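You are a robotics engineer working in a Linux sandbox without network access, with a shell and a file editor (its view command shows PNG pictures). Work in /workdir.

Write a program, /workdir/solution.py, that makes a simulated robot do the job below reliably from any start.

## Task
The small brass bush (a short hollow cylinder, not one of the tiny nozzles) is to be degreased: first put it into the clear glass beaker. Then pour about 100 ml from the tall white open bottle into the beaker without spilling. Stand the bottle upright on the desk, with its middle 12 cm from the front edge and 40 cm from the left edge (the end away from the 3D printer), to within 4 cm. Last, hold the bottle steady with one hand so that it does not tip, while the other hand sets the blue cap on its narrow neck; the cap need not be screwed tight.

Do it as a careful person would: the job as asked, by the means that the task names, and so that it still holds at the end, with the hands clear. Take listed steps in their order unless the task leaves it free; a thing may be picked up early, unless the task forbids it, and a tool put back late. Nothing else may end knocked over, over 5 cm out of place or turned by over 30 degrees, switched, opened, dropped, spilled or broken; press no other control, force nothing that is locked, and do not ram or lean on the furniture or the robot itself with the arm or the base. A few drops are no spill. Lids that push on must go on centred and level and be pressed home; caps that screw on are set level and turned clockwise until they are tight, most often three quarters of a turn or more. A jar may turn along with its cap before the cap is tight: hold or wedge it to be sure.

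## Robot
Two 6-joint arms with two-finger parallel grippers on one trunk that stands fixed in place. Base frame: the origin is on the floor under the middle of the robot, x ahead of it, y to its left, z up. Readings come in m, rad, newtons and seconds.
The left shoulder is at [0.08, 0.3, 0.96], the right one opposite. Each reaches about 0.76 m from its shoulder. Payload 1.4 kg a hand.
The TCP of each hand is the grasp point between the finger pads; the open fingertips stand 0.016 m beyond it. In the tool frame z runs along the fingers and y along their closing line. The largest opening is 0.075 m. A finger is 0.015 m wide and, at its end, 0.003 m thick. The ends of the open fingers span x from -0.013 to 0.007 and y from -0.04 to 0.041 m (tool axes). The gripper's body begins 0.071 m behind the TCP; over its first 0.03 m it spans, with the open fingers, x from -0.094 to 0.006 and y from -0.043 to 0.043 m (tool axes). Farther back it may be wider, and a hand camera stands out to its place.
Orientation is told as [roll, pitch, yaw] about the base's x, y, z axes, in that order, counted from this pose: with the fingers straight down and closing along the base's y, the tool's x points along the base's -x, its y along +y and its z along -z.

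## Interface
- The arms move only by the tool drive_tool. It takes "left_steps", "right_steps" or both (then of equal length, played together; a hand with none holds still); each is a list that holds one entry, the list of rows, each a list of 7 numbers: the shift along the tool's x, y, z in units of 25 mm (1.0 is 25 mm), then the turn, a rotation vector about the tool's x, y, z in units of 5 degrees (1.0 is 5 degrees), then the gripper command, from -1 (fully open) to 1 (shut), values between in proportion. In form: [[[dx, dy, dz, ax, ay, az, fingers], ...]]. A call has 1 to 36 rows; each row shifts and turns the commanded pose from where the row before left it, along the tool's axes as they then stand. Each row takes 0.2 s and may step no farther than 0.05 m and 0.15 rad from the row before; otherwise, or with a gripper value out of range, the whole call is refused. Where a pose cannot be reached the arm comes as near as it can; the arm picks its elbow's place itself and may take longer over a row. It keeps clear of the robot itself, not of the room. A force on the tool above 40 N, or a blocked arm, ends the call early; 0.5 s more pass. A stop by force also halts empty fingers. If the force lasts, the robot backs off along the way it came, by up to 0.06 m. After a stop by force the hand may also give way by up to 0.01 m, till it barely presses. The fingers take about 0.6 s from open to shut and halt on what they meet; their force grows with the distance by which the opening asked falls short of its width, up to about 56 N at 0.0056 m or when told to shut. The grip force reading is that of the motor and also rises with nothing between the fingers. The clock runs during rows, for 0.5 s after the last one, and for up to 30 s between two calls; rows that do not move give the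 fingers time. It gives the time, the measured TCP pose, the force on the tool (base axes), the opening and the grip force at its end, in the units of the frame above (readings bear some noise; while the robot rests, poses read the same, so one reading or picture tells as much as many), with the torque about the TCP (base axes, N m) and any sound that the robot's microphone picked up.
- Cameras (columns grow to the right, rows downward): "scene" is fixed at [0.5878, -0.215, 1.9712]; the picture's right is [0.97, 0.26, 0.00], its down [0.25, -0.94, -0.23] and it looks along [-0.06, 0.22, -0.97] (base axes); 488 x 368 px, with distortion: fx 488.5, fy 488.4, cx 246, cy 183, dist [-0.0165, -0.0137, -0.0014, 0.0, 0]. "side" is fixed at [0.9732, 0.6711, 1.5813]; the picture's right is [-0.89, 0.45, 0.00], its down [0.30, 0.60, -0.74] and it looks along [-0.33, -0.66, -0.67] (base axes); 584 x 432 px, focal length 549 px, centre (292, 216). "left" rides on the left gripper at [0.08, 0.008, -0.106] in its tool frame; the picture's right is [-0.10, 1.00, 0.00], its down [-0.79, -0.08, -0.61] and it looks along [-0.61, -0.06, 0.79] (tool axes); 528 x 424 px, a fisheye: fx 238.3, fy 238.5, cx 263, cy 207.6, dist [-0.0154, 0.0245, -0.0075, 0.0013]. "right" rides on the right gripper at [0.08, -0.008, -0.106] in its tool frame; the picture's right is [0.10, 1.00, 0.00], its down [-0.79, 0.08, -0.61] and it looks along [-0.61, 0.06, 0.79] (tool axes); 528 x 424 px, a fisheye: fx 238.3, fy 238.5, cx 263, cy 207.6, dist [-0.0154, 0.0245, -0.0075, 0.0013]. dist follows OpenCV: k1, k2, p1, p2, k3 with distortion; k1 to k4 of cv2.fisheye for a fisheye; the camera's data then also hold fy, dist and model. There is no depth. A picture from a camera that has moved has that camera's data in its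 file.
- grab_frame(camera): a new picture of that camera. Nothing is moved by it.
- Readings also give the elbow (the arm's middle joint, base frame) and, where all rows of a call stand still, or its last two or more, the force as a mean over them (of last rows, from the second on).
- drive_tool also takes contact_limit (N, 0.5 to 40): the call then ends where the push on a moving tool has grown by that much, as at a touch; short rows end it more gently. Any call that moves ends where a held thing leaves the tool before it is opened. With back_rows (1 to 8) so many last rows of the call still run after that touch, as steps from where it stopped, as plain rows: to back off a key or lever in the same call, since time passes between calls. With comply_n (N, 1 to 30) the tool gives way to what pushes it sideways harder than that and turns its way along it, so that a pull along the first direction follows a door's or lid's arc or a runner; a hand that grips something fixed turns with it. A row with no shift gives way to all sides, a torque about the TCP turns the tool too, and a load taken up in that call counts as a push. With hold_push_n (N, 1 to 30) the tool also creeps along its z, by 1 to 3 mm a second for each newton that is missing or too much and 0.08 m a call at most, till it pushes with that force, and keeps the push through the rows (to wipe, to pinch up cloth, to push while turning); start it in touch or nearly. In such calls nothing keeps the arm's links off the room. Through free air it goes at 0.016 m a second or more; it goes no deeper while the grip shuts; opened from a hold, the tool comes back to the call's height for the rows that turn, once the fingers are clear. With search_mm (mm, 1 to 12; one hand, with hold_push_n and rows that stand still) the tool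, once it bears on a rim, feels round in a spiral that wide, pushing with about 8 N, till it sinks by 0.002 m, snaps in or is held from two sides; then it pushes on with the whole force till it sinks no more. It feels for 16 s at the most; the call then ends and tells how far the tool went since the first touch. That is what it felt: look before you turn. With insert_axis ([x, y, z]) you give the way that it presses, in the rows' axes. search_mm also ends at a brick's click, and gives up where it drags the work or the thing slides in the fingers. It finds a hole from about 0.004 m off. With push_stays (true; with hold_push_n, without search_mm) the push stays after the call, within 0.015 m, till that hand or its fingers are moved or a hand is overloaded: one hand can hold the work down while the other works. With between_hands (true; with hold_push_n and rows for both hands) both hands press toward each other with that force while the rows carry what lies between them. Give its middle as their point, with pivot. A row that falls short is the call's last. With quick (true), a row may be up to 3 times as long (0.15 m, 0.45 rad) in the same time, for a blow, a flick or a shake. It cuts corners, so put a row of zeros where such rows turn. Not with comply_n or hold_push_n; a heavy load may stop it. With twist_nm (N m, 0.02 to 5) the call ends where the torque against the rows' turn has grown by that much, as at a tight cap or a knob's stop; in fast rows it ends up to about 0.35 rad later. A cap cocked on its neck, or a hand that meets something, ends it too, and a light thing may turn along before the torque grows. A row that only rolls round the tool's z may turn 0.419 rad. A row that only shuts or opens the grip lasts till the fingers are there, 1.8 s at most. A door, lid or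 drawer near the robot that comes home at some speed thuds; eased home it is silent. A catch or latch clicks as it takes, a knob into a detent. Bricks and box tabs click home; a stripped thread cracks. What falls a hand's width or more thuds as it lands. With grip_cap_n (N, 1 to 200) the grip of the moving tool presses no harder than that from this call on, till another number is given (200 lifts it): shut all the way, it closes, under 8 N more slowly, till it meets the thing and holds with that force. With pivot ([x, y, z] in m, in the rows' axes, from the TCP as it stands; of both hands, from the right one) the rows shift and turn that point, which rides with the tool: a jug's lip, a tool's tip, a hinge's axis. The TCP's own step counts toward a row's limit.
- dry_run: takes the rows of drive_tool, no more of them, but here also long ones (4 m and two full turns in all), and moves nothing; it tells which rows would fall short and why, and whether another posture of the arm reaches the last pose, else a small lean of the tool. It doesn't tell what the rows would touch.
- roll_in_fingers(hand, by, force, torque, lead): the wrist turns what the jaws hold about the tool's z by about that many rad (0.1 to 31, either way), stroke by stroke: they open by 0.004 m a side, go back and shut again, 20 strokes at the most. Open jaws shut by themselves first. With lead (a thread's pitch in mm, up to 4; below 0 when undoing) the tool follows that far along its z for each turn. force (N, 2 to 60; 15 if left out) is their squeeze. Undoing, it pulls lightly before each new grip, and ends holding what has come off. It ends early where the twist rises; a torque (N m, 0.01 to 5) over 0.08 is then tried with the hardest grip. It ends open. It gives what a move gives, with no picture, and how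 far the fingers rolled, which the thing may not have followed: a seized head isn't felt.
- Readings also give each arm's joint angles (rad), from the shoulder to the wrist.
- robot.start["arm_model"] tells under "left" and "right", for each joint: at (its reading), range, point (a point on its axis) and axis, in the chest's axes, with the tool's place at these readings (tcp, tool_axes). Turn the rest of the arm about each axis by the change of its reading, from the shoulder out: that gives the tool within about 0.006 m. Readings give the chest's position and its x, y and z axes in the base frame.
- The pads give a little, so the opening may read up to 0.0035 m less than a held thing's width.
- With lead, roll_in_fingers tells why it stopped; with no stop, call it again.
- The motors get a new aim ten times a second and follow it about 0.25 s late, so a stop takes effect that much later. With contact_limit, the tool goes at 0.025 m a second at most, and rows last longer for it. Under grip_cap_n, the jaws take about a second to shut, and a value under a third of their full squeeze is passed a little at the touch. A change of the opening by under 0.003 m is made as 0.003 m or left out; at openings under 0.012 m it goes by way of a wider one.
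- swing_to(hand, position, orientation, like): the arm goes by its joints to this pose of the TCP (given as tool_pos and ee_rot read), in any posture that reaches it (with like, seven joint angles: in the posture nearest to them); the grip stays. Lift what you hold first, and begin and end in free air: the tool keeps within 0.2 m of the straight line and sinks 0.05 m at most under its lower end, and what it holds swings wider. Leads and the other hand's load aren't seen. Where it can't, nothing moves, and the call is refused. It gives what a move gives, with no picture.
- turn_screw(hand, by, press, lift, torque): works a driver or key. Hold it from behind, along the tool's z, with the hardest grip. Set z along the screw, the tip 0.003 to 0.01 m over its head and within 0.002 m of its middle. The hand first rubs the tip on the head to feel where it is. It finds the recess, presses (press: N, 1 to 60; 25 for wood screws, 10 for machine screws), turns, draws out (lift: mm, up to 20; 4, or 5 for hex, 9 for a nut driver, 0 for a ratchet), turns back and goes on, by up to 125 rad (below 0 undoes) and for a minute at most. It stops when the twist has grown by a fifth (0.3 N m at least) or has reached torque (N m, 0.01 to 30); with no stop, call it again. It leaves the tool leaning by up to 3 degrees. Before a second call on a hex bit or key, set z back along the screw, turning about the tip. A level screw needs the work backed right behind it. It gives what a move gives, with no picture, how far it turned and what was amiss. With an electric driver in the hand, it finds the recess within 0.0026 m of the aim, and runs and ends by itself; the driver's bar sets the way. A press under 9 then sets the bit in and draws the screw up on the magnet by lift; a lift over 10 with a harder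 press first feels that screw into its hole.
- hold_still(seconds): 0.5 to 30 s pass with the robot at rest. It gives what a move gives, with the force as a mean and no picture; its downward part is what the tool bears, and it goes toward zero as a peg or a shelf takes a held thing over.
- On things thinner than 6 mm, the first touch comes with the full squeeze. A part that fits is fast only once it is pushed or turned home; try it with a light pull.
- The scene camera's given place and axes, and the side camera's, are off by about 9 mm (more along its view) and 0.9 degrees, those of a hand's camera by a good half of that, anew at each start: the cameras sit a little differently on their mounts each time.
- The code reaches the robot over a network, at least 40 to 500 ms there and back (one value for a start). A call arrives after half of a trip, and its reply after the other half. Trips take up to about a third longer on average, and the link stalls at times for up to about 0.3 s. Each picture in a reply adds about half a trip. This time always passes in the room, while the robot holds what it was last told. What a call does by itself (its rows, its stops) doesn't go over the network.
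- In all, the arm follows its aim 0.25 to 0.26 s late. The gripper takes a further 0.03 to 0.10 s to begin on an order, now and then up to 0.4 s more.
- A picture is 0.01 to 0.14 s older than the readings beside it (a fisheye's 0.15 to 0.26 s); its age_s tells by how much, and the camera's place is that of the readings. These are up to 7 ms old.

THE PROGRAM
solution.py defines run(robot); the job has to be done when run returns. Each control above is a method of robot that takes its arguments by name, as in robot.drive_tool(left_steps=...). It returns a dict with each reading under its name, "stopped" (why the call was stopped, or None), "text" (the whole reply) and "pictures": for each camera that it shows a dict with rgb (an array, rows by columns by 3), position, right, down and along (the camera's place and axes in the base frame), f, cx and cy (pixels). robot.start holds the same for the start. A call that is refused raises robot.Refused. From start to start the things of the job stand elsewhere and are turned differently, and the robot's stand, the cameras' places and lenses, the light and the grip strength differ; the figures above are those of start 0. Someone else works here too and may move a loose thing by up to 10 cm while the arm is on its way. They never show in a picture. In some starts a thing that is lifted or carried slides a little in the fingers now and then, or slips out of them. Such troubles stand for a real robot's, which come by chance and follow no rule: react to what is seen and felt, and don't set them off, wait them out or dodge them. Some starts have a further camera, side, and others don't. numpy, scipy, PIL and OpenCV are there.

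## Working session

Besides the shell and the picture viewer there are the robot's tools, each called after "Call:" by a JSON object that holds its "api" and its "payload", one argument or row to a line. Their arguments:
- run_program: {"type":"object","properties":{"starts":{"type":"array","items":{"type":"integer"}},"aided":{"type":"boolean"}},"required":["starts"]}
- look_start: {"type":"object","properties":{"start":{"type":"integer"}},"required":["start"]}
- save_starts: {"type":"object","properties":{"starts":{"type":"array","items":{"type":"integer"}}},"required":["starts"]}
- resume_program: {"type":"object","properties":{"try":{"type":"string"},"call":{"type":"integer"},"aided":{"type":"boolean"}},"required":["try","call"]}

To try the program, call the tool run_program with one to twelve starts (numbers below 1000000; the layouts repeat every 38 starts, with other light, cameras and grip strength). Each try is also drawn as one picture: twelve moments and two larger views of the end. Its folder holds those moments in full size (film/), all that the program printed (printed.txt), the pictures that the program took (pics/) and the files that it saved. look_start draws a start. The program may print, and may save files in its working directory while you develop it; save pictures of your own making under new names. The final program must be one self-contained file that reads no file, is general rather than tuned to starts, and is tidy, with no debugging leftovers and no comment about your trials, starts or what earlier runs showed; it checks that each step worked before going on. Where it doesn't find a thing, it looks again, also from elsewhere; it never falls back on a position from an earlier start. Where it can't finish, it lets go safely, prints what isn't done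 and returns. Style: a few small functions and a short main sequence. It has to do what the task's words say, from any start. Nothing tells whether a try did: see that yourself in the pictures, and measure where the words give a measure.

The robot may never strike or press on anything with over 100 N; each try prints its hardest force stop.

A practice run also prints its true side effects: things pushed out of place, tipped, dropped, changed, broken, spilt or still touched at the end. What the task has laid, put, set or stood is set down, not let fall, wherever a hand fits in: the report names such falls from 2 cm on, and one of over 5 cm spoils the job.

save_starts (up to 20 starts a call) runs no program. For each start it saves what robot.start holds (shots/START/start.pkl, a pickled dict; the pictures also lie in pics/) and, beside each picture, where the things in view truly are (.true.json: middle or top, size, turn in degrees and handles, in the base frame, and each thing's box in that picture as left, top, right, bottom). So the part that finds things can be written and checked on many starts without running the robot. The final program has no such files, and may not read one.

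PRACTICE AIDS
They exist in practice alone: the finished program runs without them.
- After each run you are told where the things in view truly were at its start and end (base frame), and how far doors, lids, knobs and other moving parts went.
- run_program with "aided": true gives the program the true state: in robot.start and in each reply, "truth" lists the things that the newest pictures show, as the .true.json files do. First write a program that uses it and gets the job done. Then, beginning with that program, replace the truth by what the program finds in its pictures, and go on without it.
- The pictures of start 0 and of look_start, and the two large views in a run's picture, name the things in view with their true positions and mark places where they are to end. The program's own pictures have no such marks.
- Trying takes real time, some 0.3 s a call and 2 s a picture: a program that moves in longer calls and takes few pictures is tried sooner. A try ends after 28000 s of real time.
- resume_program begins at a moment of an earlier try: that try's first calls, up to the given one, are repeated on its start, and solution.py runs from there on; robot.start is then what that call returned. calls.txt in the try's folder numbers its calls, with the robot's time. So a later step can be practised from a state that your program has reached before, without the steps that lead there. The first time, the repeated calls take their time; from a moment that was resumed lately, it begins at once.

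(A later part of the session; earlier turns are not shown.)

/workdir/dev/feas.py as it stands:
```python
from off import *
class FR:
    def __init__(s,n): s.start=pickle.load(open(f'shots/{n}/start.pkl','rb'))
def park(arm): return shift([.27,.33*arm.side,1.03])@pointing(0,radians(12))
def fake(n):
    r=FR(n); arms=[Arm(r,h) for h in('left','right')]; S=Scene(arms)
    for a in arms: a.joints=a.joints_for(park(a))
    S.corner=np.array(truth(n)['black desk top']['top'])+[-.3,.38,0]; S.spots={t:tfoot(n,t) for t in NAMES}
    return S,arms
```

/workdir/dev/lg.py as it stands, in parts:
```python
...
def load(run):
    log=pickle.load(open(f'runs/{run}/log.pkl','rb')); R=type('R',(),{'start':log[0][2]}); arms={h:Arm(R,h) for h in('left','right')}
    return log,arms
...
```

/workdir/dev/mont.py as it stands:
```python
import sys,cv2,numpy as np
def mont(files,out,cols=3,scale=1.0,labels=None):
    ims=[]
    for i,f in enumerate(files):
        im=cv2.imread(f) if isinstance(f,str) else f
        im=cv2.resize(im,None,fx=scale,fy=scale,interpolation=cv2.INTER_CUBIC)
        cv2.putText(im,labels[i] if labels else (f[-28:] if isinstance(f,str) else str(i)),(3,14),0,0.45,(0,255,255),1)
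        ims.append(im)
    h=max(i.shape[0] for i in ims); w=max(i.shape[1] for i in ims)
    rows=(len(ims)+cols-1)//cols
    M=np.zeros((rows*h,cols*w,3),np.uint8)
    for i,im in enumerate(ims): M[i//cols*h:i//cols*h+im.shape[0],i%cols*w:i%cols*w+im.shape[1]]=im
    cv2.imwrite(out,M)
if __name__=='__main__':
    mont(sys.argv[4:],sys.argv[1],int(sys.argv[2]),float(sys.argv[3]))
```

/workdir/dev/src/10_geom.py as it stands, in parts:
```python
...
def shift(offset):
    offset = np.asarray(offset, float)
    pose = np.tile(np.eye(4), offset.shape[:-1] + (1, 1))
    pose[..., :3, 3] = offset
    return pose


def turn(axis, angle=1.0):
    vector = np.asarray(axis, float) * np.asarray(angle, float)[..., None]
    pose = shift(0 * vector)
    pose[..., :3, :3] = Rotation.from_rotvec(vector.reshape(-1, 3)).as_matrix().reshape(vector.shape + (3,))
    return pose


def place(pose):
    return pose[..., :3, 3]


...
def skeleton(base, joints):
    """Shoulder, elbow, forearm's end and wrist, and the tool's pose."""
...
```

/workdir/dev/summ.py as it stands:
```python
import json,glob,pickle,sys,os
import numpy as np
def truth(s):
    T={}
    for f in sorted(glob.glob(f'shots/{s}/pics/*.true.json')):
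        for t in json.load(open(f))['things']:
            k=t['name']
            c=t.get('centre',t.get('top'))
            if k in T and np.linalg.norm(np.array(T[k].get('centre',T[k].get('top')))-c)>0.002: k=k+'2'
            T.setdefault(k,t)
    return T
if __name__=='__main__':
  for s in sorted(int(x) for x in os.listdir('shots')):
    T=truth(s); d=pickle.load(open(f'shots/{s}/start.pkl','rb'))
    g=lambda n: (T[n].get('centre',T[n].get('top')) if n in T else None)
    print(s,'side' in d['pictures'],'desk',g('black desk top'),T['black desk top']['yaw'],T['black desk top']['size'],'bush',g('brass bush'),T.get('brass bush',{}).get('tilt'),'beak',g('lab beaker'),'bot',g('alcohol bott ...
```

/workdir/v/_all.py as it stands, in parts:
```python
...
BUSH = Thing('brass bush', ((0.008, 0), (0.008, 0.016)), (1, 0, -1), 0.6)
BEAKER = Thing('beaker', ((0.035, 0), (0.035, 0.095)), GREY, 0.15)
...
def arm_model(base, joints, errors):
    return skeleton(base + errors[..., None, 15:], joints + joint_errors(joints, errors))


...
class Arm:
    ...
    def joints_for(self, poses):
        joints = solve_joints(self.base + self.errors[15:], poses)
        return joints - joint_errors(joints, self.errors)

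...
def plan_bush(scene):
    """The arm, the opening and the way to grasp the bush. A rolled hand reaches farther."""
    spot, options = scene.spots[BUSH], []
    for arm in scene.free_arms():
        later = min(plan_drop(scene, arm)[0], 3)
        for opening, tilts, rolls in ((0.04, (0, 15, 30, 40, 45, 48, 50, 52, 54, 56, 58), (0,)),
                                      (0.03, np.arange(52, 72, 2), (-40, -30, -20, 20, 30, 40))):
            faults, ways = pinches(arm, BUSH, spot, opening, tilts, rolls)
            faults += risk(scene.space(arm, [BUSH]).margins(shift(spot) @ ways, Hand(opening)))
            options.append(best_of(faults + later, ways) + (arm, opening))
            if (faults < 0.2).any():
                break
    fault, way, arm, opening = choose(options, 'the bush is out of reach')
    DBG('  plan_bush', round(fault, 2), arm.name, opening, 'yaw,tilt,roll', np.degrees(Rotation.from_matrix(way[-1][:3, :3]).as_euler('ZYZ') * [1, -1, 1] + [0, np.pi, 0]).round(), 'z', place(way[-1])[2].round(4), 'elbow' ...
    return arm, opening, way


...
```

Call:
{"api": "run_program", "payload": {
  "starts": [73,129,177,182,187,206],
  "aided": true
}}

```text
start 73: the program ran to its end; ended at 127 s after 69 calls; force stops 0; side effects: none; picture: runs/024_start73/film.png
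truly, at the start (base frame, m): brass bush middle [0.702, 0.038, 0.758], turned -79.0 degrees; lab beaker middle [0.629, 0.12, 0.797], turned 12.0 degrees; alcohol bottle middle [0.352, 0.068, 0.827], turned 147.0 degrees; black desk top top [0.6, 0.02, 0.75], turned -90.0 degrees; alcohol bottle cap middle [0.45, 0.08, 0.758], turned -90.0 degrees; spray button middle [0.528, -0.29, 0.858], slid to -0.0 (shut 0.0, open 0.004); pennant key tag middle [0.458, 0.308, 0.753], turned -137.0 degrees; spray bottle middle [0.528, -0.29, 0.798], turned -142.0 degrees; spray cap middle [0.356, -0.428, 0.764], turned -90.0 degrees; sticky note middle [0.362, -0.184, 0.754], its own corners [[0.321, -0.15, 0.753], [0.327, -0.225, 0.753], [0.402, -0.219, 0.754], [0.396, -0.144, 0.754]], 100% lying open; sticky note pad middle [0.361, -0.185, 0.751], turned -85.0 degrees; printed test tower middle [0.586, -0.238, 0.871], turned -82.0 degrees; pencil middle [0.527, -0.224, 0.754], turned -108.0 degrees; pennant key tag middle [0.55, 0.287, 0.753], turned -142.0 degrees; head end stop middle [0.555, -0.431, 0.942], slid to -0.0 (shut 0.0, open 0.002); gantry end stop middle [0.613, -0.374, 0.886], slid to -0.0 (shut 0.0, open 0.002)
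truly, at the end (base frame, m): brass bush middle [0.724, 0.106, 0.758], turned -85.0 degrees; lab beaker middle [0.629, 0.12, 0.797], turned 12.0 degrees; alcohol bottle middle [0.352, 0.068, 0.827], turned 147.0 degrees; black desk top top [0.6, 0.02, 0.75], turned -90.0 degrees; alcohol bottle cap middle [0.45, 0.08, 0.758], turned -90.0 degrees; spray cap middle [0.356, -0.428, 0.764], turned -90.0 degrees; print head lead middle [0.566, -0.409, 1.046]; spray button middle [0.528, -0.29, 0.858], slid to -0.0 (shut 0.0, open 0.004); print head middle [0.538, -0.478, 0.925], slid to 0.0 (shut 0.0, open 0.17); sticky note middle [0.362, -0.184, 0.754], its own corners [[0.321, -0.15, 0.753], [0.327, -0.225, 0.753], [0.402, -0.219, 0.754], [0.396, -0.144, 0.754]], 100% lying open; sticky note pad middle [0.361, -0.185, 0.751], turned -85.0 degrees; pennant key tag middle [0.458, 0.308, 0.753], turned -137.0 degrees; spray bottle middle [0.528, -0.29, 0.798], turned -142.0 degrees; printed test tower middle [0.586, -0.238, 0.871], turned -82.0 degrees; rubber grommet middle [0.43, 0.523, 0.753], turned 0.0 degrees; gantry end stop middle [0.613, -0.374, 0.886], slid to -0.0 (shut 0.0, open 0.002)
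truly, parts that move: spray button slides from 0 (shut) to 4 (open) mm: -0 at the start, -0 to -0 on the way, -0 at the end; head end stop slides from 0 (shut) to 2 (open) mm: -0 at the start, -0 to -0 on the way, -0 at the end; gantry end stop slides from 0 (shut) to 2 (open) mm: -0 at the start, -0 to -0 on the way, -0 at the end; print head slides from 0 (shut) to 170 (open) mm: 0 at the start, 0 to 0 on the way, 0 at the end; printer gantry slides from 0 (shut) to 200 (open) mm: -0 at the start, -0 to -0 on the way, -0 at the end
Setback: the brass bush is not reached.
Setback: the brass bush is not where it was.
Stopped: the bush is out of reach. Not done: put the bush into the beaker.

start 129: the program ran to its end; ended at 181 s after 114 calls; force stops 0; side effects: none; picture: runs/024_start129/film.png
truly, at the start (base frame, m): brass bush middle [0.757, 0.225, 0.758], turned -169.0 degrees; lab beaker middle [0.56, 0.126, 0.797], turned 123.0 degrees; alcohol bottle middle [0.529, -0.05, 0.827], turned -142.0 degrees; black desk top top [0.7, -0.03, 0.75], turned -90.0 degrees; alcohol bottle cap middle [0.512, 0.03, 0.758], turned -90.0 degrees; sticky note middle [0.462, -0.234, 0.754], its own corners [[0.421, -0.2, 0.753], [0.427, -0.275, 0.753], [0.502, -0.269, 0.754], [0.496, -0.194, 0.754]], 100% lying open; sticky note pad middle [0.461, -0.235, 0.751], turned -85.0 degrees; pennant key tag middle [0.558, 0.258, 0.753], turned -137.0 degrees; spray cap middle [0.456, -0.478, 0.764], turned -90.0 degrees; spray button middle [0.628, -0.34, 0.858], slid to -0.0 (shut 0.0, open 0.004); spray bottle middle [0.628, -0.34, 0.798], turned -142.0 degrees; rubber grommet middle [0.53, 0.473, 0.753], turned 0.0 degrees; pencil middle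 [0.627, -0.274, 0.754], turned -108.0 degrees; printed test tower middle [0.686, -0.288, 0.871], turned -82.0 degrees; pennant key tag middle [0.65, 0.237, 0.753], turned -142.0 degrees; head end stop middle [0.655, -0.481, 0.942], slid to -0.0 (shut 0.0, open 0.002)
truly, at the end (base frame, m): brass bush middle [0.573, 0.126, 0.762], turned -173.0 degrees; lab beaker middle [0.56, 0.126, 0.797], turned 123.0 degrees; alcohol bottle middle [0.529, -0.05, 0.827], turned -142.0 degrees; black desk top top [0.7, -0.03, 0.75], turned -90.0 degrees; alcohol bottle cap middle [0.512, 0.03, 0.758], turned -90.0 degrees; sticky note middle [0.462, -0.234, 0.754], its own corners [[0.421, -0.2, 0.753], [0.427, -0.275, 0.753], [0.502, -0.269, 0.754], [0.496, -0.194, 0.754]], 100% lying open; sticky note pad middle [0.461, -0.235, 0.751], turned -85.0 degrees; spray cap middle [0.456, -0.478, 0.764], turned -90.0 degrees; spray button middle [0.628, -0.34, 0.858], slid to -0.0 (shut 0.0, open 0.004); rubber grommet middle [0.53, 0.473, 0.753], turned 0.0 degrees; pennant key tag middle [0.558, 0.258, 0.753], turned -137.0 degrees; print head lead middle [0.666, -0.459, 1.046]; spray bottle middle [0.628, -0.34, 0.798], turned -142.0 degrees; print head middle [0.638, -0.528, 0.925], slid to 0.0 (shut 0.0, open 0.17)
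truly, parts that move: spray button slides from 0 (shut) to 4 (open) mm: -0 at the start, -0 to -0 on the way, -0 at the end; head end stop slides from 0 (shut) to 2 (open) mm: -0 at the start, -0 to -0 on the way, -0 at the end; print head slides from 0 (shut) to 170 (open) mm: 0 at the start, 0 to 0 on the way, 0 at the end; gantry end stop slides from 0 (shut) to 2 (open) mm: -0 at the start, -0 to -0 on the way, -0 at the end; right box flap turns from 0 (shut) to 255 (open) degrees: 246 at the start, 246 to 246 on the way, 246 at the end
Setback: the bush had to be drawn nearer.
Setback: the brass bush is not where it was.
The job is done.

start 177: the program ran to its end; ended at 388 s after 203 calls; force stops 0; side effects: none; picture: runs/024_start177/film.png
truly, at the start (base frame, m): brass bush middle [0.77, 0.174, 0.758], turned 84.0 degrees; lab beaker middle [0.678, 0.072, 0.797], turned -10.0 degrees; alcohol bottle middle [0.527, -0.076, 0.827], turned -9.0 degrees; black desk top top [0.75, -0.03, 0.75], turned -90.0 degrees; alcohol bottle cap middle [0.52, 0.077, 0.758], turned -90.0 degrees; sticky note middle [0.512, -0.234, 0.754], its own corners [[0.471, -0.2, 0.753], [0.477, -0.275, 0.753], [0.552, -0.269, 0.754], [0.546, -0.194, 0.754]], 100% lying open; sticky note pad middle [0.511, -0.235, 0.751], turned -85.0 degrees; spray cap middle [0.506, -0.478, 0.764], turned -90.0 degrees; pennant key tag middle [0.608, 0.258, 0.753], turned -137.0 degrees; rubber grommet middle [0.58, 0.473, 0.753], turned 0.0 degrees; spray button middle [0.678, -0.34, 0.858], slid to -0.0 (shut 0.0, open 0.004); spray bottle middle [0.678, -0.34, 0.798], turned -142.0 degrees; pencil middle [0.677, -0.274, 0.754], turned -108.0 degrees;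 pennant key tag middle [0.7, 0.237, 0.753], turned -142.0 degrees; printed test tower middle [0.736, -0.288, 0.871], turned -82.0 degrees; print head middle [0.688, -0.528, 0.925], slid to 0.0 (shut 0.0, open 0.17)
truly, at the end (base frame, m): brass bush middle [0.722, 0.117, 0.758], turned -112.0 degrees; lab beaker middle [0.676, 0.066, 0.797], turned -9.0 degrees; alcohol bottle middle [0.527, -0.076, 0.827], turned -9.0 degrees; black desk top top [0.75, -0.03, 0.75], turned -90.0 degrees; alcohol bottle cap middle [0.52, 0.077, 0.758], turned -90.0 degrees; sticky note middle [0.512, -0.234, 0.754], its own corners [[0.471, -0.2, 0.753], [0.477, -0.275, 0.753], [0.552, -0.269, 0.754], [0.546, -0.194, 0.754]], 100% lying open; sticky note pad middle [0.511, -0.235, 0.751], turned -85.0 degrees; spray cap middle [0.506, -0.478, 0.764], turned -90.0 degrees; rubber grommet middle [0.58, 0.473, 0.753], turned 0.0 degrees; pennant key tag middle [0.608, 0.258, 0.753], turned -137.0 degrees; spray button middle [0.678, -0.34, 0.858], slid to -0.0 (shut 0.0, open 0.004)
truly, parts that move: spray button slides from 0 (shut) to 4 (open) mm: -0 at the start, -0 to -0 on the way, -0 at the end; print head slides from 0 (shut) to 170 (open) mm: 0 at the start, 0 to 0 on the way, 0 at the end; gantry end stop slides from 0 (shut) to 2 (open) mm: -0 at the start, -0 to -0 on the way, -0 at the end; right box flap turns from 0 (shut) to 255 (open) degrees: 246 at the start, 246 to 246 on the way, 246 at the end
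Setback: the brass bush is not reached.
Setback: the brass bush is not where it was.
Setback: the brass bush does not stay in the fingers.
Setback: the brass bush does not stay in the fingers.
Setback: the bush had to be drawn nearer.
Setback: the bush had to be drawn nearer.
Setback: the brass bush is not where it was.
Setback: the bush had to be drawn nearer.
Stopped: the bush had to be drawn nearer. Not done: put the bush into the beaker.

start 182: the program ran to its end; ended at 211 s after 126 calls; force stops 0; side effects: none; picture: runs/024_start182/film.png
truly, at the start (base frame, m): brass bush middle [0.753, 0.109, 0.758], turned -8.0 degrees; lab beaker middle [0.771, 0.014, 0.797], turned 57.0 degrees; alcohol bottle middle [0.451, -0.053, 0.827], turned -155.0 degrees; black desk top top [0.7, -0.03, 0.75], turned -90.0 degrees; alcohol bottle cap middle [0.593, 0.03, 0.758], turned -90.0 degrees; sticky note middle [0.462, -0.234, 0.754], its own corners [[0.421, -0.2, 0.753], [0.427, -0.275, 0.753], [0.502, -0.269, 0.754], [0.496, -0.194, 0.754]], 100% lying open; sticky note pad middle [0.461, -0.235, 0.751], turned -85.0 degrees; pennant key tag middle [0.558, 0.258, 0.753], turned -137.0 degrees; spray cap middle [0.456, -0.478, 0.764], turned -90.0 degrees; spray button middle [0.628, -0.34, 0.858], slid to -0.0 (shut 0.0, open 0.004); spray bottle middle [0.628, -0.34, 0.798], turned -142.0 degrees; rubber grommet middle [0.53, 0.473, 0.753], turned 0.0 degrees; pencil middle [0.627, -0.274, 0.754], turned -108.0 degrees; printed test tower middle [0.686, -0.288, 0.871], turned -82.0 degrees; pennant key tag middle [0.65, 0.237, 0.753], turned -142.0 degrees; head end stop middle [0.655, -0.481, 0.942], slid to -0.0 (shut 0.0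, open 0.002)
truly, at the end (base frame, m): brass bush middle [0.777, 0.011, 0.762], turned 149.0 degrees; lab beaker middle [0.771, 0.014, 0.797], turned 57.0 degrees; alcohol bottle middle [0.451, -0.053, 0.827], turned -155.0 degrees; black desk top top [0.7, -0.03, 0.75], turned -90.0 degrees; alcohol bottle cap middle [0.593, 0.03, 0.758], turned -90.0 degrees; sticky note middle [0.462, -0.234, 0.754], its own corners [[0.421, -0.2, 0.753], [0.427, -0.275, 0.753], [0.502, -0.269, 0.754], [0.496, -0.194, 0.754]], 100% lying open; next sticky note middle [0.462, -0.234, 0.753], its own corners [[0.421, -0.2, 0.753], [0.427, -0.275, 0.753], [0.502, -0.269, 0.753], [0.496, -0.194, 0.753]], 100% lying open; sticky note pad middle [0.461, -0.235, 0.751], turned -85.0 degrees; spray cap middle [0.456, -0.478, 0.764], turned -90.0 degrees; spray button middle [0.628, -0.34, 0.858], slid to -0.0 (shut 0.0, open 0.004); rubber grommet middle [0.53, 0.473, 0.753], turned 0.0 degrees; pennant key tag middle [0.558, 0.258, 0.753], turned -137.0 degrees; print head lead middle [0.666, -0.459, 1.046]; head end stop middle [0.655, -0.481, 0.942], slid to -0.0 (shut 0.0, open 0.002); spray bottle middle [0.628, -0.34, 0.798], turned -142.0 degrees; print head middle [0.638, -0.528, 0.925], slid to 0.0 (shut 0.0, open 0.17)
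truly, parts that move: spray button slides from 0 (shut) to 4 (open) mm: -0 at the start, -0 to -0 on the way, -0 at the end; head end stop slides from 0 (shut) to 2 (open) mm: -0 at the start, -0 to -0 on the way, -0 at the end; print head slides from 0 (shut) to 170 (open) mm: 0 at the start, 0 to 0 on the way, 0 at the end; gantry end stop slides from 0 (shut) to 2 (open) mm: -0 at the start, -0 to -0 on the way, -0 at the end
Setback: the bush had to be drawn nearer.
The job is done.

start 187: the program ran to its end; ended at 136 s after 74 calls; force stops 0; side effects: none; picture: runs/024_start187/film.png
truly, at the start (base frame, m): brass bush middle [0.702, 0.038, 0.758], turned -79.0 degrees; lab beaker middle [0.629, 0.12, 0.797], turned 12.0 degrees; alcohol bottle middle [0.352, 0.068, 0.827], turned 147.0 degrees; black desk top top [0.6, 0.02, 0.75], turned -90.0 degrees; alcohol bottle cap middle [0.45, 0.08, 0.758], turned -90.0 degrees; spray button middle [0.528, -0.29, 0.858], slid to -0.0 (shut 0.0, open 0.004); pennant key tag middle [0.458, 0.308, 0.753], turned -137.0 degrees; spray bottle middle [0.528, -0.29, 0.798], turned -142.0 degrees; sticky note middle [0.362, -0.184, 0.754], its own corners [[0.321, -0.15, 0.753], [0.327, -0.225, 0.753], [0.402, -0.219, 0.754], [0.396, -0.144, 0.754]], 100% lying open; sticky note pad middle [0.361, -0.185, 0.751], turned -85.0 degrees; spray cap middle [0.356, -0.428, 0.764], turned -90.0 degrees; printed test tower middle [0.586, -0.238, 0.871], turned -82.0 degrees; pencil middle [0.527, -0.224, 0.754], turned -108.0 degrees; pennant key tag middle [0.55, 0.287, 0.753], turned -142.0 degrees; head end stop middle [0.555, -0.431, 0.942], slid to -0.0 (shut 0.0, open 0.002); gantry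 end stop middle [0.613, -0.374, 0.886], slid to -0.0 (shut 0.0, open 0.002)
truly, at the end (base frame, m): brass bush middle [0.769, 0.039, 0.758], turned -78.0 degrees; lab beaker middle [0.629, 0.12, 0.797], turned 12.0 degrees; alcohol bottle middle [0.352, 0.068, 0.827], turned 147.0 degrees; black desk top top [0.6, 0.02, 0.75], turned -90.0 degrees; alcohol bottle cap middle [0.45, 0.08, 0.758], turned -90.0 degrees; spray cap middle [0.356, -0.428, 0.764], turned -90.0 degrees; print head lead middle [0.566, -0.409, 1.046]; spray button middle [0.528, -0.29, 0.858], slid to -0.0 (shut 0.0, open 0.004); print head middle [0.538, -0.478, 0.925], slid to 0.0 (shut 0.0, open 0.17); sticky note middle [0.362, -0.184, 0.754], its own corners [[0.321, -0.15, 0.753], [0.327, -0.225, 0.753], [0.402, -0.219, 0.754], [0.396, -0.144, 0.754]], 100% lying open; sticky note pad middle [0.361, -0.185, 0.751], turned -85.0 degrees; pennant key tag middle [0.458, 0.308, 0.753], turned -137.0 degrees; spray bottle middle [0.528, -0.29, 0.798], turned -142.0 degrees; printed test tower middle [0.586, -0.238, 0.871], turned -82.0 degrees; rubber grommet middle [0.43, 0.523, 0.753], turned 0.0 degrees; gantry end stop middle [0.613, -0.374, 0.886], slid to -0.0 (shut 0.0, open 0.002)
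truly, parts that move: spray button slides from 0 (shut) to 4 (open) mm: -0 at the start, -0 to -0 on the way, -0 at the end; head end stop slides from 0 (shut) to 2 (open) mm: -0 at the start, -0 to -0 on the way, -0 at the end; gantry end stop slides from 0 (shut) to 2 (open) mm: -0 at the start, -0 to -0 on the way, -0 at the end; print head slides from 0 (shut) to 170 (open) mm: 0 at the start, 0 to 0 on the way, 0 at the end; printer gantry slides from 0 (shut) to 200 (open) mm: -0 at the start, -0 to -0 on the way, -0 at the end
Setback: the brass bush is not reached.
Setback: the brass bush is not where it was.
Stopped: the bush is out of reach. Not done: put the bush into the beaker.

start 206: the program ran to its end; ended at 448 s after 237 calls; force stops 0; side effects: none; picture: runs/024_start206/film.png
truly, at the start (base frame, m): brass bush middle [0.717, -0.032, 0.758], turned -112.0 degrees; lab beaker middle [0.691, 0.161, 0.797], turned -3.0 degrees; alcohol bottle middle [0.396, -0.151, 0.827], turned 19.0 degrees; black desk top top [0.65, -0.08, 0.75], turned -90.0 degrees; alcohol bottle cap middle [0.553, -0.02, 0.758], turned -90.0 degrees; sticky note middle [0.412, -0.284, 0.754], its own corners [[0.371, -0.25, 0.753], [0.377, -0.325, 0.753], [0.452, -0.319, 0.754], [0.446, -0.244, 0.754]], 100% lying open; sticky note pad middle [0.411, -0.285, 0.751], turned -85.0 degrees; pennant key tag middle [0.508, 0.208, 0.753], turned -137.0 degrees; rubber grommet middle [0.48, 0.423, 0.753], turned 0.0 degrees; spray button middle [0.578, -0.39, 0.858], slid to -0.0 (shut 0.0, open 0.004); spray bottle middle [0.578, -0.39, 0.798], turned -142.0 degrees; pencil middle [0.577, -0.324, 0.754], turned -108.0 degrees; printed test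 tower middle [0.636, -0.338, 0.871], turned -82.0 degrees; spray cap middle [0.406, -0.528, 0.764], turned -90.0 degrees; pennant key tag middle [0.6, 0.187, 0.753], turned -142.0 degrees; nozzle packet middle [0.618, -0.152, 0.757], turned -140.0 degrees
truly, at the end (base frame, m): brass bush middle [0.716, 0.01, 0.758], turned 76.0 degrees; lab beaker middle [0.691, 0.161, 0.797], turned -3.0 degrees; alcohol bottle middle [0.396, -0.151, 0.827], turned 19.0 degrees; black desk top top [0.65, -0.08, 0.75], turned -90.0 degrees; alcohol bottle cap middle [0.553, -0.02, 0.758], turned -90.0 degrees; sticky note middle [0.412, -0.284, 0.754], its own corners [[0.371, -0.25, 0.753], [0.377, -0.325, 0.753], [0.452, -0.319, 0.754], [0.446, -0.244, 0.754]], 100% lying open; next sticky note middle [0.412, -0.284, 0.753], its own corners [[0.371, -0.25, 0.753], [0.377, -0.325, 0.753], [0.452, -0.319, 0.753], [0.446, -0.244, 0.753]], 100% lying open; sticky note pad middle [0.411, -0.285, 0.751], turned -85.0 degrees; spray cap middle [0.406, -0.528, 0.764], turned -90.0 degrees; spray button middle [0.578, -0.39, 0.858], slid to -0.0 (shut 0.0, open 0.004); rubber grommet middle [0.48, 0.423, 0.753], turned 0.0 degrees; pennant key tag middle [0.508, 0.208, 0.753], turned -137.0 degrees; print head lead middle [0.616, -0.509, 1.046]; spray bottle middle [0.578, -0.39, 0.798], turned -142.0 degrees; printed test tower middle [0.636, -0.338, 0.871], turned -82.0 degrees; pencil middle [0.577, -0.324, 0.754], turned -108.0 degrees
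truly, parts that move: spray button slides from 0 (shut) to 4 (open) mm: -0 at the start, -0 to -0 on the way, -0 at the end; head end stop slides from 0 (shut) to 2 (open) mm: -0 at the start, -0 to -0 on the way, -0 at the end; gantry end stop slides from 0 (shut) to 2 (open) mm: -0 at the start, -0 to -0 on the way, -0 at the end; print head slides from 0 (shut) to 170 (open) mm: 0 at the start, 0 to 0 on the way, 0 at the end; taped box flap turns from 0 (shut) to 255 (open) degrees: 238 at the start, 238 to 238 on the way, 238 at the end
Setback: the bush had to be drawn nearer.
Setback: the brass bush does not stay in the fingers.
Setback: the brass bush does not stay in the fingers.
Setback: the brass bush does not stay in the fingers.
Setback: the brass bush is not where it was.
Setback: the brass bush does not stay in the fingers.
Setback: the brass bush does not stay in the fingers.
Setback: the brass bush is not where it was.
Stopped: the brass bush is not where it was. Not done: put the bush into the beaker.
```

```bash
cd /workdir; for s in 206 177; do echo == $s; grep -vE "^  pic|plan_drop|  at |glance|land \[" runs/024_start$s/dbg.txt | cut -c1-150 | sed 's/np.float64//g; s/brass //; s/yaw,tilt,roll//'; done
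```

```text
== 206
bottle 0.8 cap 1.0 bush 0.94 beaker 0.81 [0.345 0.298 0.75] [3, 3]
  plan_drag [((0.01), 'left', array([-27, 66, 45])), ((0.06), 'right', array([22, 60, 30]))]
    watch bush 1.0 0.71 [-3.9 -0.3 -0.2]
  drag [-1.3 -0.7 -2]
  drag [-12.1 6.9 -2]
  drag [-21.8 12.4 -14.4]
  drag [-24.1 12.6 -13.9]
  drag [-28.9 14.9 -11.6]
  drag [-35.4 17.8 -11.8]
SETBACK the bush had to be drawn nearer
  plan_bush 0.1 left 0.04  [-27 52 0] z 0.0176 elbow [71 55 42]
  TRUE MOVE bush [-7 8 0] [0.71 -0.024 0.758] 90
    watch bush 0.99 0.3 [18.4 -9.8 -3.7]
  MOVED bush [0.018 -0.01 -0.004]
    find beaker 0.2 0.32 [0.128 0.011 0]
  landed [-8.3 4.3 -0.4]
  grasped 0.0
SETBACK the bush does not stay in the fingers
  plan_bush 0.41 left 0.03  [-37 60 30] z 0.0233 elbow [62 52 44]
    watch bush 0.98 0.18 [6.3 -8.3 1.8]
  landed [-1 0.6 -2.3]
  grasped 0.0
SETBACK the bush does not stay in the fingers
  plan_bush 1.27 left 0.03  [-37 64 40] z 0.0245 elbow [73 55 40]
    watch bush 0.98 0.22 [-0.4 0.9 -0.5]
  landed [0.6 -0.5 -2.1]
  grasped 0.0
SETBACK the bush does not stay in the fingers
  plan_bush 0.7 left 0.03  [-37 60 30] z 0.0233 elbow [71 53 38]
  TRUE MOVE bush [7 23 0] [0.715 -0.001 0.758] 90
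    find bush 0.0 0.98 [0.006 0.032 0]
    watch bush 0.98 0.28 [4.2 30.7 2.8]
  MOVED bush [0.004 0.031 0.003]
SETBACK the bush is not where it was
  plan_bush 0.5 left 0.03  [-35 60 30] z 0.0233 elbow [71 54 39]
    watch bush 0.98 0.24 [-3.7 2.8 1.3]
  landed [0.3 -0.1 -2.1]
  grasped 0.0
SETBACK the bush does not stay in the fingers
  plan_bush 0.66 left 0.03  [-35 60 30] z 0.0233 elbow [71 53 38]
    watch bush 0.97 0.29 [-3.1 4.7 1]
  landed [0.4 -0.7 -2.1]
  grasped 0.0
SETBACK the bush does not stay in the fingers
  plan_bush 0.87 left 0.03  [-35 60 30] z 0.0233 elbow [69 51 34]
  TRUE MOVE bush [1 11 0] [0.716 0.01 0.758] 90
    watch bush 0.95 0.23 [-3.8 17.6 1.7]
SETBACK the bush is not where it was
TROUBLE the bush is not where it was
== 177
bottle 0.94 cap 1.0 bush 0.75 beaker 0.91 [0.447 0.349 0.75] [3, 3]
  plan_drag [((-0.02), 'left', array([-0, 60, -45])), ((inf), 'right', array([-6, 51, -45]))]
    watch bush 1.0 0.8 [-5 -6.6 -0.6]
    find beaker 0.25 0.45 [0.052 0.128 0]
  TRUE MOVE bush [-22 -56 0] [0.748 0.118 0.758] 0
SETBACK the bush is not reached
  plan_bush 0.63 left 0.03  [-30 60 30] z 0.0233 elbow [71 53 37]
    find bush 0.01 1.0 [-0.027 -0.057 0]
    watch bush 1.0 0.74 [-24.5 -56 1.4]
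  MOVED bush [-0.024 -0.056 0.001]
SETBACK the bush is not where it was
  plan_bush 2.06 left 0.03  [-25 60 -40] z 0.025 elbow [43 43 43]
    watch bush 1.0 0.84 [-4.1 -0.5 1.9]
  landed [2.4 -0.7 -2.3]
  grasped 0.0
SETBACK the bush does not stay in the fingers
  plan_bush 1.67 left 0.03  [-25 60 -40] z 0.025 elbow [58 45 34]
  TRUE MOVE bush [-9 -4 0] [0.739 0.114 0.758] 0
    watch bush 1.0 0.84 [-15.5 -5 1.6]
  landed [2.7 -0.5 -1.6]
  grasped 0.0002
SETBACK the bush does not stay in the fingers
  plan_drag [((0.1), 'left', array([-36, 63, -45])), ((inf), 'right', array([-9, 51, -45]))]
  TRUE MOVE bush [-7 -7 0] [0.732 0.107 0.758] 0
    watch bush 1.0 0.71 [-7.6 -6.5 0.5]
  drag [-2.3 0.3 -1.5]
  drag [-10.8 2.8 -0.2]
  drag [-21.3 4.8 -1]
  drag [-33 9.1 -14.2]
  drag [-33 8.8 -13.8]
  drag [-35.3 10.2 -7.7]
SETBACK the bush had to be drawn nearer
  plan_drag [((0.06), 'left', array([-36, 60, -30])), ((inf), 'right', array([-7, 51, -45]))]
  TRUE MOVE bush [-14 2 0] [0.718 0.109 0.758] 90
    watch bush 1.0 0.42 [18 -5.8 -3.9]
  drag [-7.8 1.1 -11.9]
  drag [-13.1 3.7 -13]
  drag [-17.6 5.7 -11.8]
  drag [-26.6 6.2 -11.1]
  drag [-31 8.9 -12.6]
  drag [-40.6 12 -14.6]
SETBACK the bush had to be drawn nearer
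  plan_bush 0.73 left 0.03  [-66 56 20] z 0.0217 elbow [54 56 56]
    find bush 0.07 1.0 [0.051 -0.016 0]
    watch bush 1.0 0.23 [55 -17.1 -1.8]
  MOVED bush [0.055 -0.017 -0.002]
SETBACK the bush is not where it was
  plan_drag [((0.07), 'left', array([-36, 63, -45])), ((inf), 'right', array([-8, 51, -45]))]
    watch bush 0.95 0.32 [-8.7 0.3 -4.1]
  drag [-2.7 0.5 -0.1]
  drag [-21.9 4.2 -14]
  drag [-21.6 4.8 -15]
  drag [-22.1 6.5 -8.2]
  drag [-31.3 9.7 -9.4]
  drag [-38.4 11.8 -12.4]
SETBACK the bush had to be drawn nearer
TROUBLE the bush had to be drawn nearer
```

```bash
cd /workdir && cat > dev/t44.py <<'EOF'
# Monte Carlo: bush moved at random; fault of the best grasp with and without the beaker in the way
from feas import *
import off
def seterr(a,deg):
    e=np.zeros(18); e[3]=radians(deg)
    e[15:]=place(skeleton(a.base,a.home)[1]-arm_model(a.base,a.home,e)[1]); a.errors=e; a.joints=a.joints_for(park(a))
off.plan_drop=lambda s,a:(0,None)
off.choose=lambda o,c:(min(x[0] for x in o),np.eye(4)[None],o[0][2],0)
off.DBG=lambda *a,**k:F.append(a[1]) if 'plan_bush' in a[0] else 0
def fault(S):
    try: off.plan_bush(S)
    except Exception as e: print(e)
    return F[-1]
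F=[]; R=[]; rng=np.random.default_rng(int(sys.argv[1]))
for n in range(38):
    S,arms=fake(n); b0=S.spots[BUSH].copy()
    for k in range(6):
        for a in arms: seterr(a,rng.choice([-1,1])*rng.uniform(0,6))
        while True:
            p=b0+(k>0)*place(turn(Z,rng.uniform(0,6.3))@shift(X*rng.uniform(.06,.1)))
            if all(norm(p-q)>t.radius+.025 for t,q in S.spots.items() if t is not BUSH) and p[0]<S.corner[0]+.58 or not k: break
        S.spots[BUSH]=p; f=g=fault(S)
        if f>.5: q=S.spots.pop(BEAKER); g=fault(S); S.spots[BEAKER]=q
        R.append((n,k,min(norm((p-a.base)[:2]) for a in arms),f,g))
np.save('/tmp/mc%s.npy'%sys.argv[1],R)
EOF
(timeout 560 python3 dev/t44.py 1 & timeout 560 python3 dev/t44.py 2; wait) 2>&1 | tail -3; cat > /tmp/s.py <<'EOF'
import numpy as np
R=np.r_[np.load('/tmp/mc1.npy'),np.load('/tmp/mc2.npy')]
for nm,M in (('unmoved',R[R[:,1]==0]),('moved',R[R[:,1]>0])):
    print(nm,len(M),'f:',[(t,round((M[:,3]>t).mean(),3)) for t in(.5,1,1.5,9)],'without beaker:',[(t,round((M[:,4]>t).mean(),3)) for t in(.5,1,1.5,9)])
print(np.sort(M[M[:,4]>1.5][:,2]).round(3))
print(R[(R[:,1]==0)&(R[:,3]>.7)].round(2))
EOF
python3 /tmp/s.py | sed 's/np.float64//g'
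```

```text
  S.spots[BUSH]=p; f=g=fault(S)
/workdir/dev/t44.py:23: UserWarning: Gimbal lock detected. Setting third angle to zero since it is not possible to uniquely determine all angles.
  if f>.5: q=S.spots.pop(BEAKER); g=fault(S); S.spots[BEAKER]=q
unmoved 76 f: [(0.5, (0.118)), (1, (0.053)), (1.5, (0.039)), (9, (0.0))] without beaker: [(0.5, (0.079)), (1, (0.026)), (1.5, (0.013)), (9, (0.0))]
moved 380 f: [(0.5, (0.337)), (1, (0.271)), (1.5, (0.234)), (9, (0.176))] without beaker: [(0.5, (0.282)), (1, (0.234)), (1.5, (0.195)), (9, (0.147))]
[0.593 0.619 0.714 0.717 0.719 0.724 0.729 0.73  0.73  0.732 0.735 0.736
 0.736 0.74  0.741 0.741 0.742 0.743 0.743 0.743 0.744 0.745 0.745 0.746
 0.749 0.75  0.75  0.75  0.752 0.753 0.754 0.755 0.756 0.756 0.756 0.756
 0.758 0.759 0.759 0.759 0.761 0.763 0.764 0.764 0.766 0.766 0.767 0.768
 0.768 0.771 0.772 0.772 0.773 0.774 0.775 0.778 0.779 0.78  0.782 0.786
 0.788 0.791 0.792 0.792 0.793 0.794 0.799 0.801 0.803 0.804 0.806 0.808
 0.812 0.817]
[[ 0.    0.    0.71  1.47  1.47]
 [16.    0.    0.71  0.77  0.77]
 [30.    0.    0.72  1.97  1.97]
 [34.    0.    0.71  0.92  0.92]
 [35.    0.    0.69  1.54  0.36]
 [16.    0.    0.71  0.92  0.92]
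 [35.    0.    0.69  1.53  0.44]]
```

```bash
cd /workdir && cp dev/src/40_steps.py dev/40_steps_drag.txt; cat dev/t24.py; grep -n "landed" -B4 runs/024_start177/dbg.txt | grep "pic\|landed" | head; cat dev/t25.py
```

```text
# true thing in the est. tool frame at each drive call (truth in replies): RUN a b [name]
from lg import *
np.set_printoptions(formatter={'float':lambda x:'%6.1f'%x},linewidth=220)
run=sys.argv[1]; log,arms=load(run); name=sys.argv[4] if len(sys.argv)>4 else 'brass bush'
for i,(n,k,r) in enumerate(log):
    if 'state' in r: E=r['state']['errors']
    if int(sys.argv[2])<=i<=int(sys.argv[3]) and n=='drive_tool':
        h='left' if 'left_steps' in k else 'right'; a=arms[h]; a.note(r); a.errors=E[h=='right']
        T={t['name']:t for t in r.get('truth',[])}
        t=T.get(name)
        print(i,h[0],'p',place(a.pose)*1e3,'w%.1f'%(a.opening*1e3), t and (1e3*np.array(t['centre']),t.get('tilt'),1e3*carry(inv(a.pose),np.array(t['centre'])[None])[0]))
41:  landed [2.4 -0.7 -2.3]
58:  landed [2.7 -0.5 -1.6]
# all bush grasp attempts: bush relative to est. finger corner (forward, lateral, up) before closing, result
from lg import *
import glob
np.set_printoptions(formatter={'float':lambda x:'%5.1f'%x},linewidth=220)
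for run in sys.argv[1:]:
    log,arms=load(run); prev=None
    for i,(n,k,r) in enumerate(log):
        if 'state' in r: E=r['state']['errors']
        if n!='drive_tool': continue
        h='left' if 'left_steps' in k else 'right'; a=arms[h]
        T={t['name']:t for t in r.get('truth',[])}; t=T.get('brass bush')
        if k.get('grip_cap_n')==20 and prev is not None:
            a.errors=E[h=='right']; P=a.pose; f=unit(P[:3,2]*[1,1,0]); l=np.cross(Z,f); c=carry(P,np.array([[.006,0,.016]]))[0]
            d=np.array(prev['centre'])-c; w=a.opening; low=carry(P,FINGERTIP+np.outer([w/2,-w/2-.003],Y))[:,2].min()-.75; cam=place(P@a.mount)[2]-.766
            e=np.degrees(Rotation.from_matrix(P[:3,:3]).as_euler('ZYZ')*[1,-1,1]+[0,np.pi,0]).round()
            a.note(r); m=np.array(t['centre'])-prev['centre'] if t else 0*Z
            print(run[:3],run[9:],i,h[0],e,'elb %.0f'%np.degrees(a.joints[2]),'bush f,l',1e3*np.array([d@f,d@l]),'low,cam z',1e3*np.array([low,cam]),'w %.1f'%(1e3*a.opening),'moved f,l,z',1e3*np.array([m@f,m@l,m[2]]),t and t.get('tilt'))
        a.note(r); prev=t or prev
```

```bash
cd /workdir && python3 dev/t25.py $(ls runs | grep -E "^02[1-4]_") 2>&1 | awk '{print}' | grep -vE " -?0\.0\] elb" | sed -E 's/ +/ /g; s/\.0\b//g' | cut -c1-130
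```

```text
021 119 64 r [ 62 52 20] elb 42 bush f,l [ -4.7 -0.6] low,cam z [ -0.9 5.9] w 14.9 moved f,l,z [ -0.3 -3.6 2] 14
021 131 57 l [-16 61 30] elb 47 bush f,l [ -9.9 0.4] low,cam z [ 1.1 0.7] w 16.2 moved f,l,z [ 1 0.3 1] 7
021 132 60 l [-38 52 -20] elb 47 bush f,l [ -6.8 1.8] low,cam z [ 2 8.2] w 15.2 moved f,l,z [ 0.2 1.4 2] 16
021 136 61 l [-87 30 1] elb 53 bush f,l [ 5.9 -3.4] low,cam z [ 0.3 53.5] w 15.3 moved f,l,z [ 0 0 0] 1
022 139 58 l [-20 61 30] elb 45 bush f,l [ -8.7 -2] low,cam z [ 1.6 0.3] w 15.6 moved f,l,z [ 1.9 0.7 2] 13
022 143 57 l [-53 41 1] elb 66 bush f,l [ -0.7 -3.2] low,cam z [ 0.2 28.9] w 15.3 moved f,l,z [ 0 0 0] 0
022 148 61 l [-35 56 20] elb 44 bush f,l [ -6.4 0.6] low,cam z [ -1.2 -1.1] w 15.1 moved f,l,z [ 0.6 -0.8 2] 17
023 152 56 l [-32 56 20] elb 42 bush f,l [ -5.2 2.2] low,cam z [ -0.5 0.7] w 15.1 moved f,l,z [ 0.5 -0.8 2] 19
023 161 59 l [-30 58 20] elb 37 bush f,l [ -3.6 -1] low,cam z [ 0.3 -2.5] w 15.5 moved f,l,z [ -0.4 -1.4 2] 18
023 166 55 l [-82 53 20] elb 84 bush f,l [ -4.6 -1.7] low,cam z [ 2.9 12.5] w 15.1 moved f,l,z [ 0 0 3] 16
023 168 62 l [-37 60 30] elb 31 bush f,l [ -3 -1.8] low,cam z [ 2.7 2.8] w 14.9 moved f,l,z [ 2.8 -0.4 3] 25
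024 177 79 l [-26 61 -40] elb 40 bush f,l [-10.2 0.5] low,cam z [ 2.8 2.3] w 0 moved f,l,z [ -6.4 -7.5 0] 0
024 177 106 l [-25 61 -40] elb 45 bush f,l [-14.2 2.8] low,cam z [ 3.3 2.9] w 0.2 moved f,l,z [ -3.4 -9.3 0] 0
024 206 118 l [-37 61 30] elb 33 bush f,l [-12.4 5.1] low,cam z [ 2.3 0.6] w 0 moved f,l,z [ -1 -2 0] 90
024 206 146 l [-37 65 40] elb 40 bush f,l [-19 6] low,cam z [ 1.6 1.2] w 0 moved f,l,z [ 0.6 -0.8 0] 90
024 206 194 l [-35 60 30] elb 37 bush f,l [-11.9 7.3] low,cam z [ 2.2 2.4] w 0 moved f,l,z [ -1.1 -2 0] 90
024 206 226 l [-35 60 30] elb 36 bush f,l [-12.4 4.2] low,cam z [ 2.1 2.6] w 0 moved f,l,z [ -5 8.7 0] 90
```

```bash
cd /workdir && cp dev/src_run023/{10_geom,28_plan,40_steps}.py dev/src/ && cat > dev/t45.py <<'EOF'
from feas import *
import off,warnings; warnings.simplefilter('ignore')
def seterr(a,deg):
    e=np.zeros(18); e[3]=radians(deg)
    e[15:]=place(skeleton(a.base,a.home)[1]-arm_model(a.base,a.home,e)[1]); a.errors=e; a.joints=a.joints_for(park(a))
off.plan_drop=lambda s,a:(0,None)
off.DBG=lambda *a,**k:F.append('%.2f%s%s'%(a[1],a[2][0],a[5].astype(int))) if 'plan_bush' in a[0] else 0
for n in range(38):
    S,arms=fake(n); F=[]
    for deg in (-5,0,5):
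        for a in arms: seterr(a,deg)
        try: off.plan_bush(S)
        except Trouble: F.append('inf')
        if deg==-5 and F[-1]!='inf' and float(F[-1][:4])<.4: break
    else:
        q=S.spots.pop(BEAKER); F.append('| no beaker, -5:')
        for a in arms: seterr(a,-5)
        try: off.plan_bush(S)
        except Trouble: F.append('inf')
        print(n,'r %.3f'%min(norm((S.spots[BUSH]-a.base)[:2]) for a in arms),*F)
EOF
python3 dev/t45.py | sed -E 's/ +/ /g'
```

```text
0 r 0.710 1.34l[-22 64 40] 0.42l[-22 58 30] 0.18l[-2 52 0] | no beaker, -5: 1.34l[-22 64 40]
2 r 0.695 0.43l[-33 60 30] 0.17l[-23 54 0] 0.05l[-23 50 0] | no beaker, -5: 0.43l[-33 60 30]
5 r 0.643 0.87r[52 54 20] 0.51r[62 54 20] 0.22r[72 52 0] | no beaker, -5: 0.79l[-21 58 -30]
6 r 0.686 0.43l[ -6 56 -30] 0.12l[-16 52 0] 0.05l[-16 48 0] | no beaker, -5: 0.43l[ -6 56 -30]
8 r 0.689 0.49r[18 56 0] 0.11r[18 52 0] 0.04r[18 48 0] | no beaker, -5: 0.49r[18 56 0]
9 r 0.692 0.78l[-30 58 20] 0.25l[-30 54 0] 0.16l[-40 50 0] | no beaker, -5: 0.43l[-20 60 30]
10 r 0.656 0.52r[29 56 20] 0.21r[39 54 20] 0.19r[59 54 0] | no beaker, -5: 0.06l[-24 50 0]
13 r 0.723 2.37l[-30 64 40] 0.71l[-30 60 30] 0.26l[-30 56 20] | no beaker, -5: 2.37l[-30 64 40]
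15 r 0.701 0.68l[-16 60 30] 0.22l[-16 56 20] 0.09l[-16 50 0] | no beaker, -5: 0.68l[-16 60 30]
16 r 0.710 1.62r[ 2 60 40] 0.53r[22 56 0] 0.16r[12 52 0] | no beaker, -5: 1.62r[ 2 60 40]
17 r 0.712 1.45l[-16 64 40] 0.44l[-16 60 30] 0.13l[-6 52 0] | no beaker, -5: 1.45l[-16 64 40]
25 r 0.721 inf 0.63l[-20 60 30] 0.22l[-10 54 0] | no beaker, -5: 2.19l[-20 64 40]
30 r 0.719 1.97l[-25 64 40] 0.65l[-15 60 30] 0.17l[-15 54 0] | no beaker, -5: 1.97l[-25 64 40]
32 r 0.701 0.83l[-35 60 30] 0.24l[-15 54 0] 0.07l[-15 50 0] | no beaker, -5: 0.83l[-35 60 30]
33 r 0.700 0.61l[-24 60 30] 0.20l[-14 54 0] 0.06l[-14 50 0] | no beaker, -5: 0.61l[-24 60 30]
34 r 0.712 1.42l[-24 64 40] 0.44l[-24 60 30] 0.18l[-24 54 20] | no beaker, -5: 1.42l[-24 64 40]
35 r 0.693 2.09l[-2 64 40] 0.72l[-2 58 30] 0.45r[18 56 30] | no beaker, -5: 0.43l[-32 60 30]
37 r 0.703 0.72l[-31 60 30] 0.26l[-31 56 20] 0.10l[-21 50 0] | no beaker, -5: 0.72l[-31 60 30]
```

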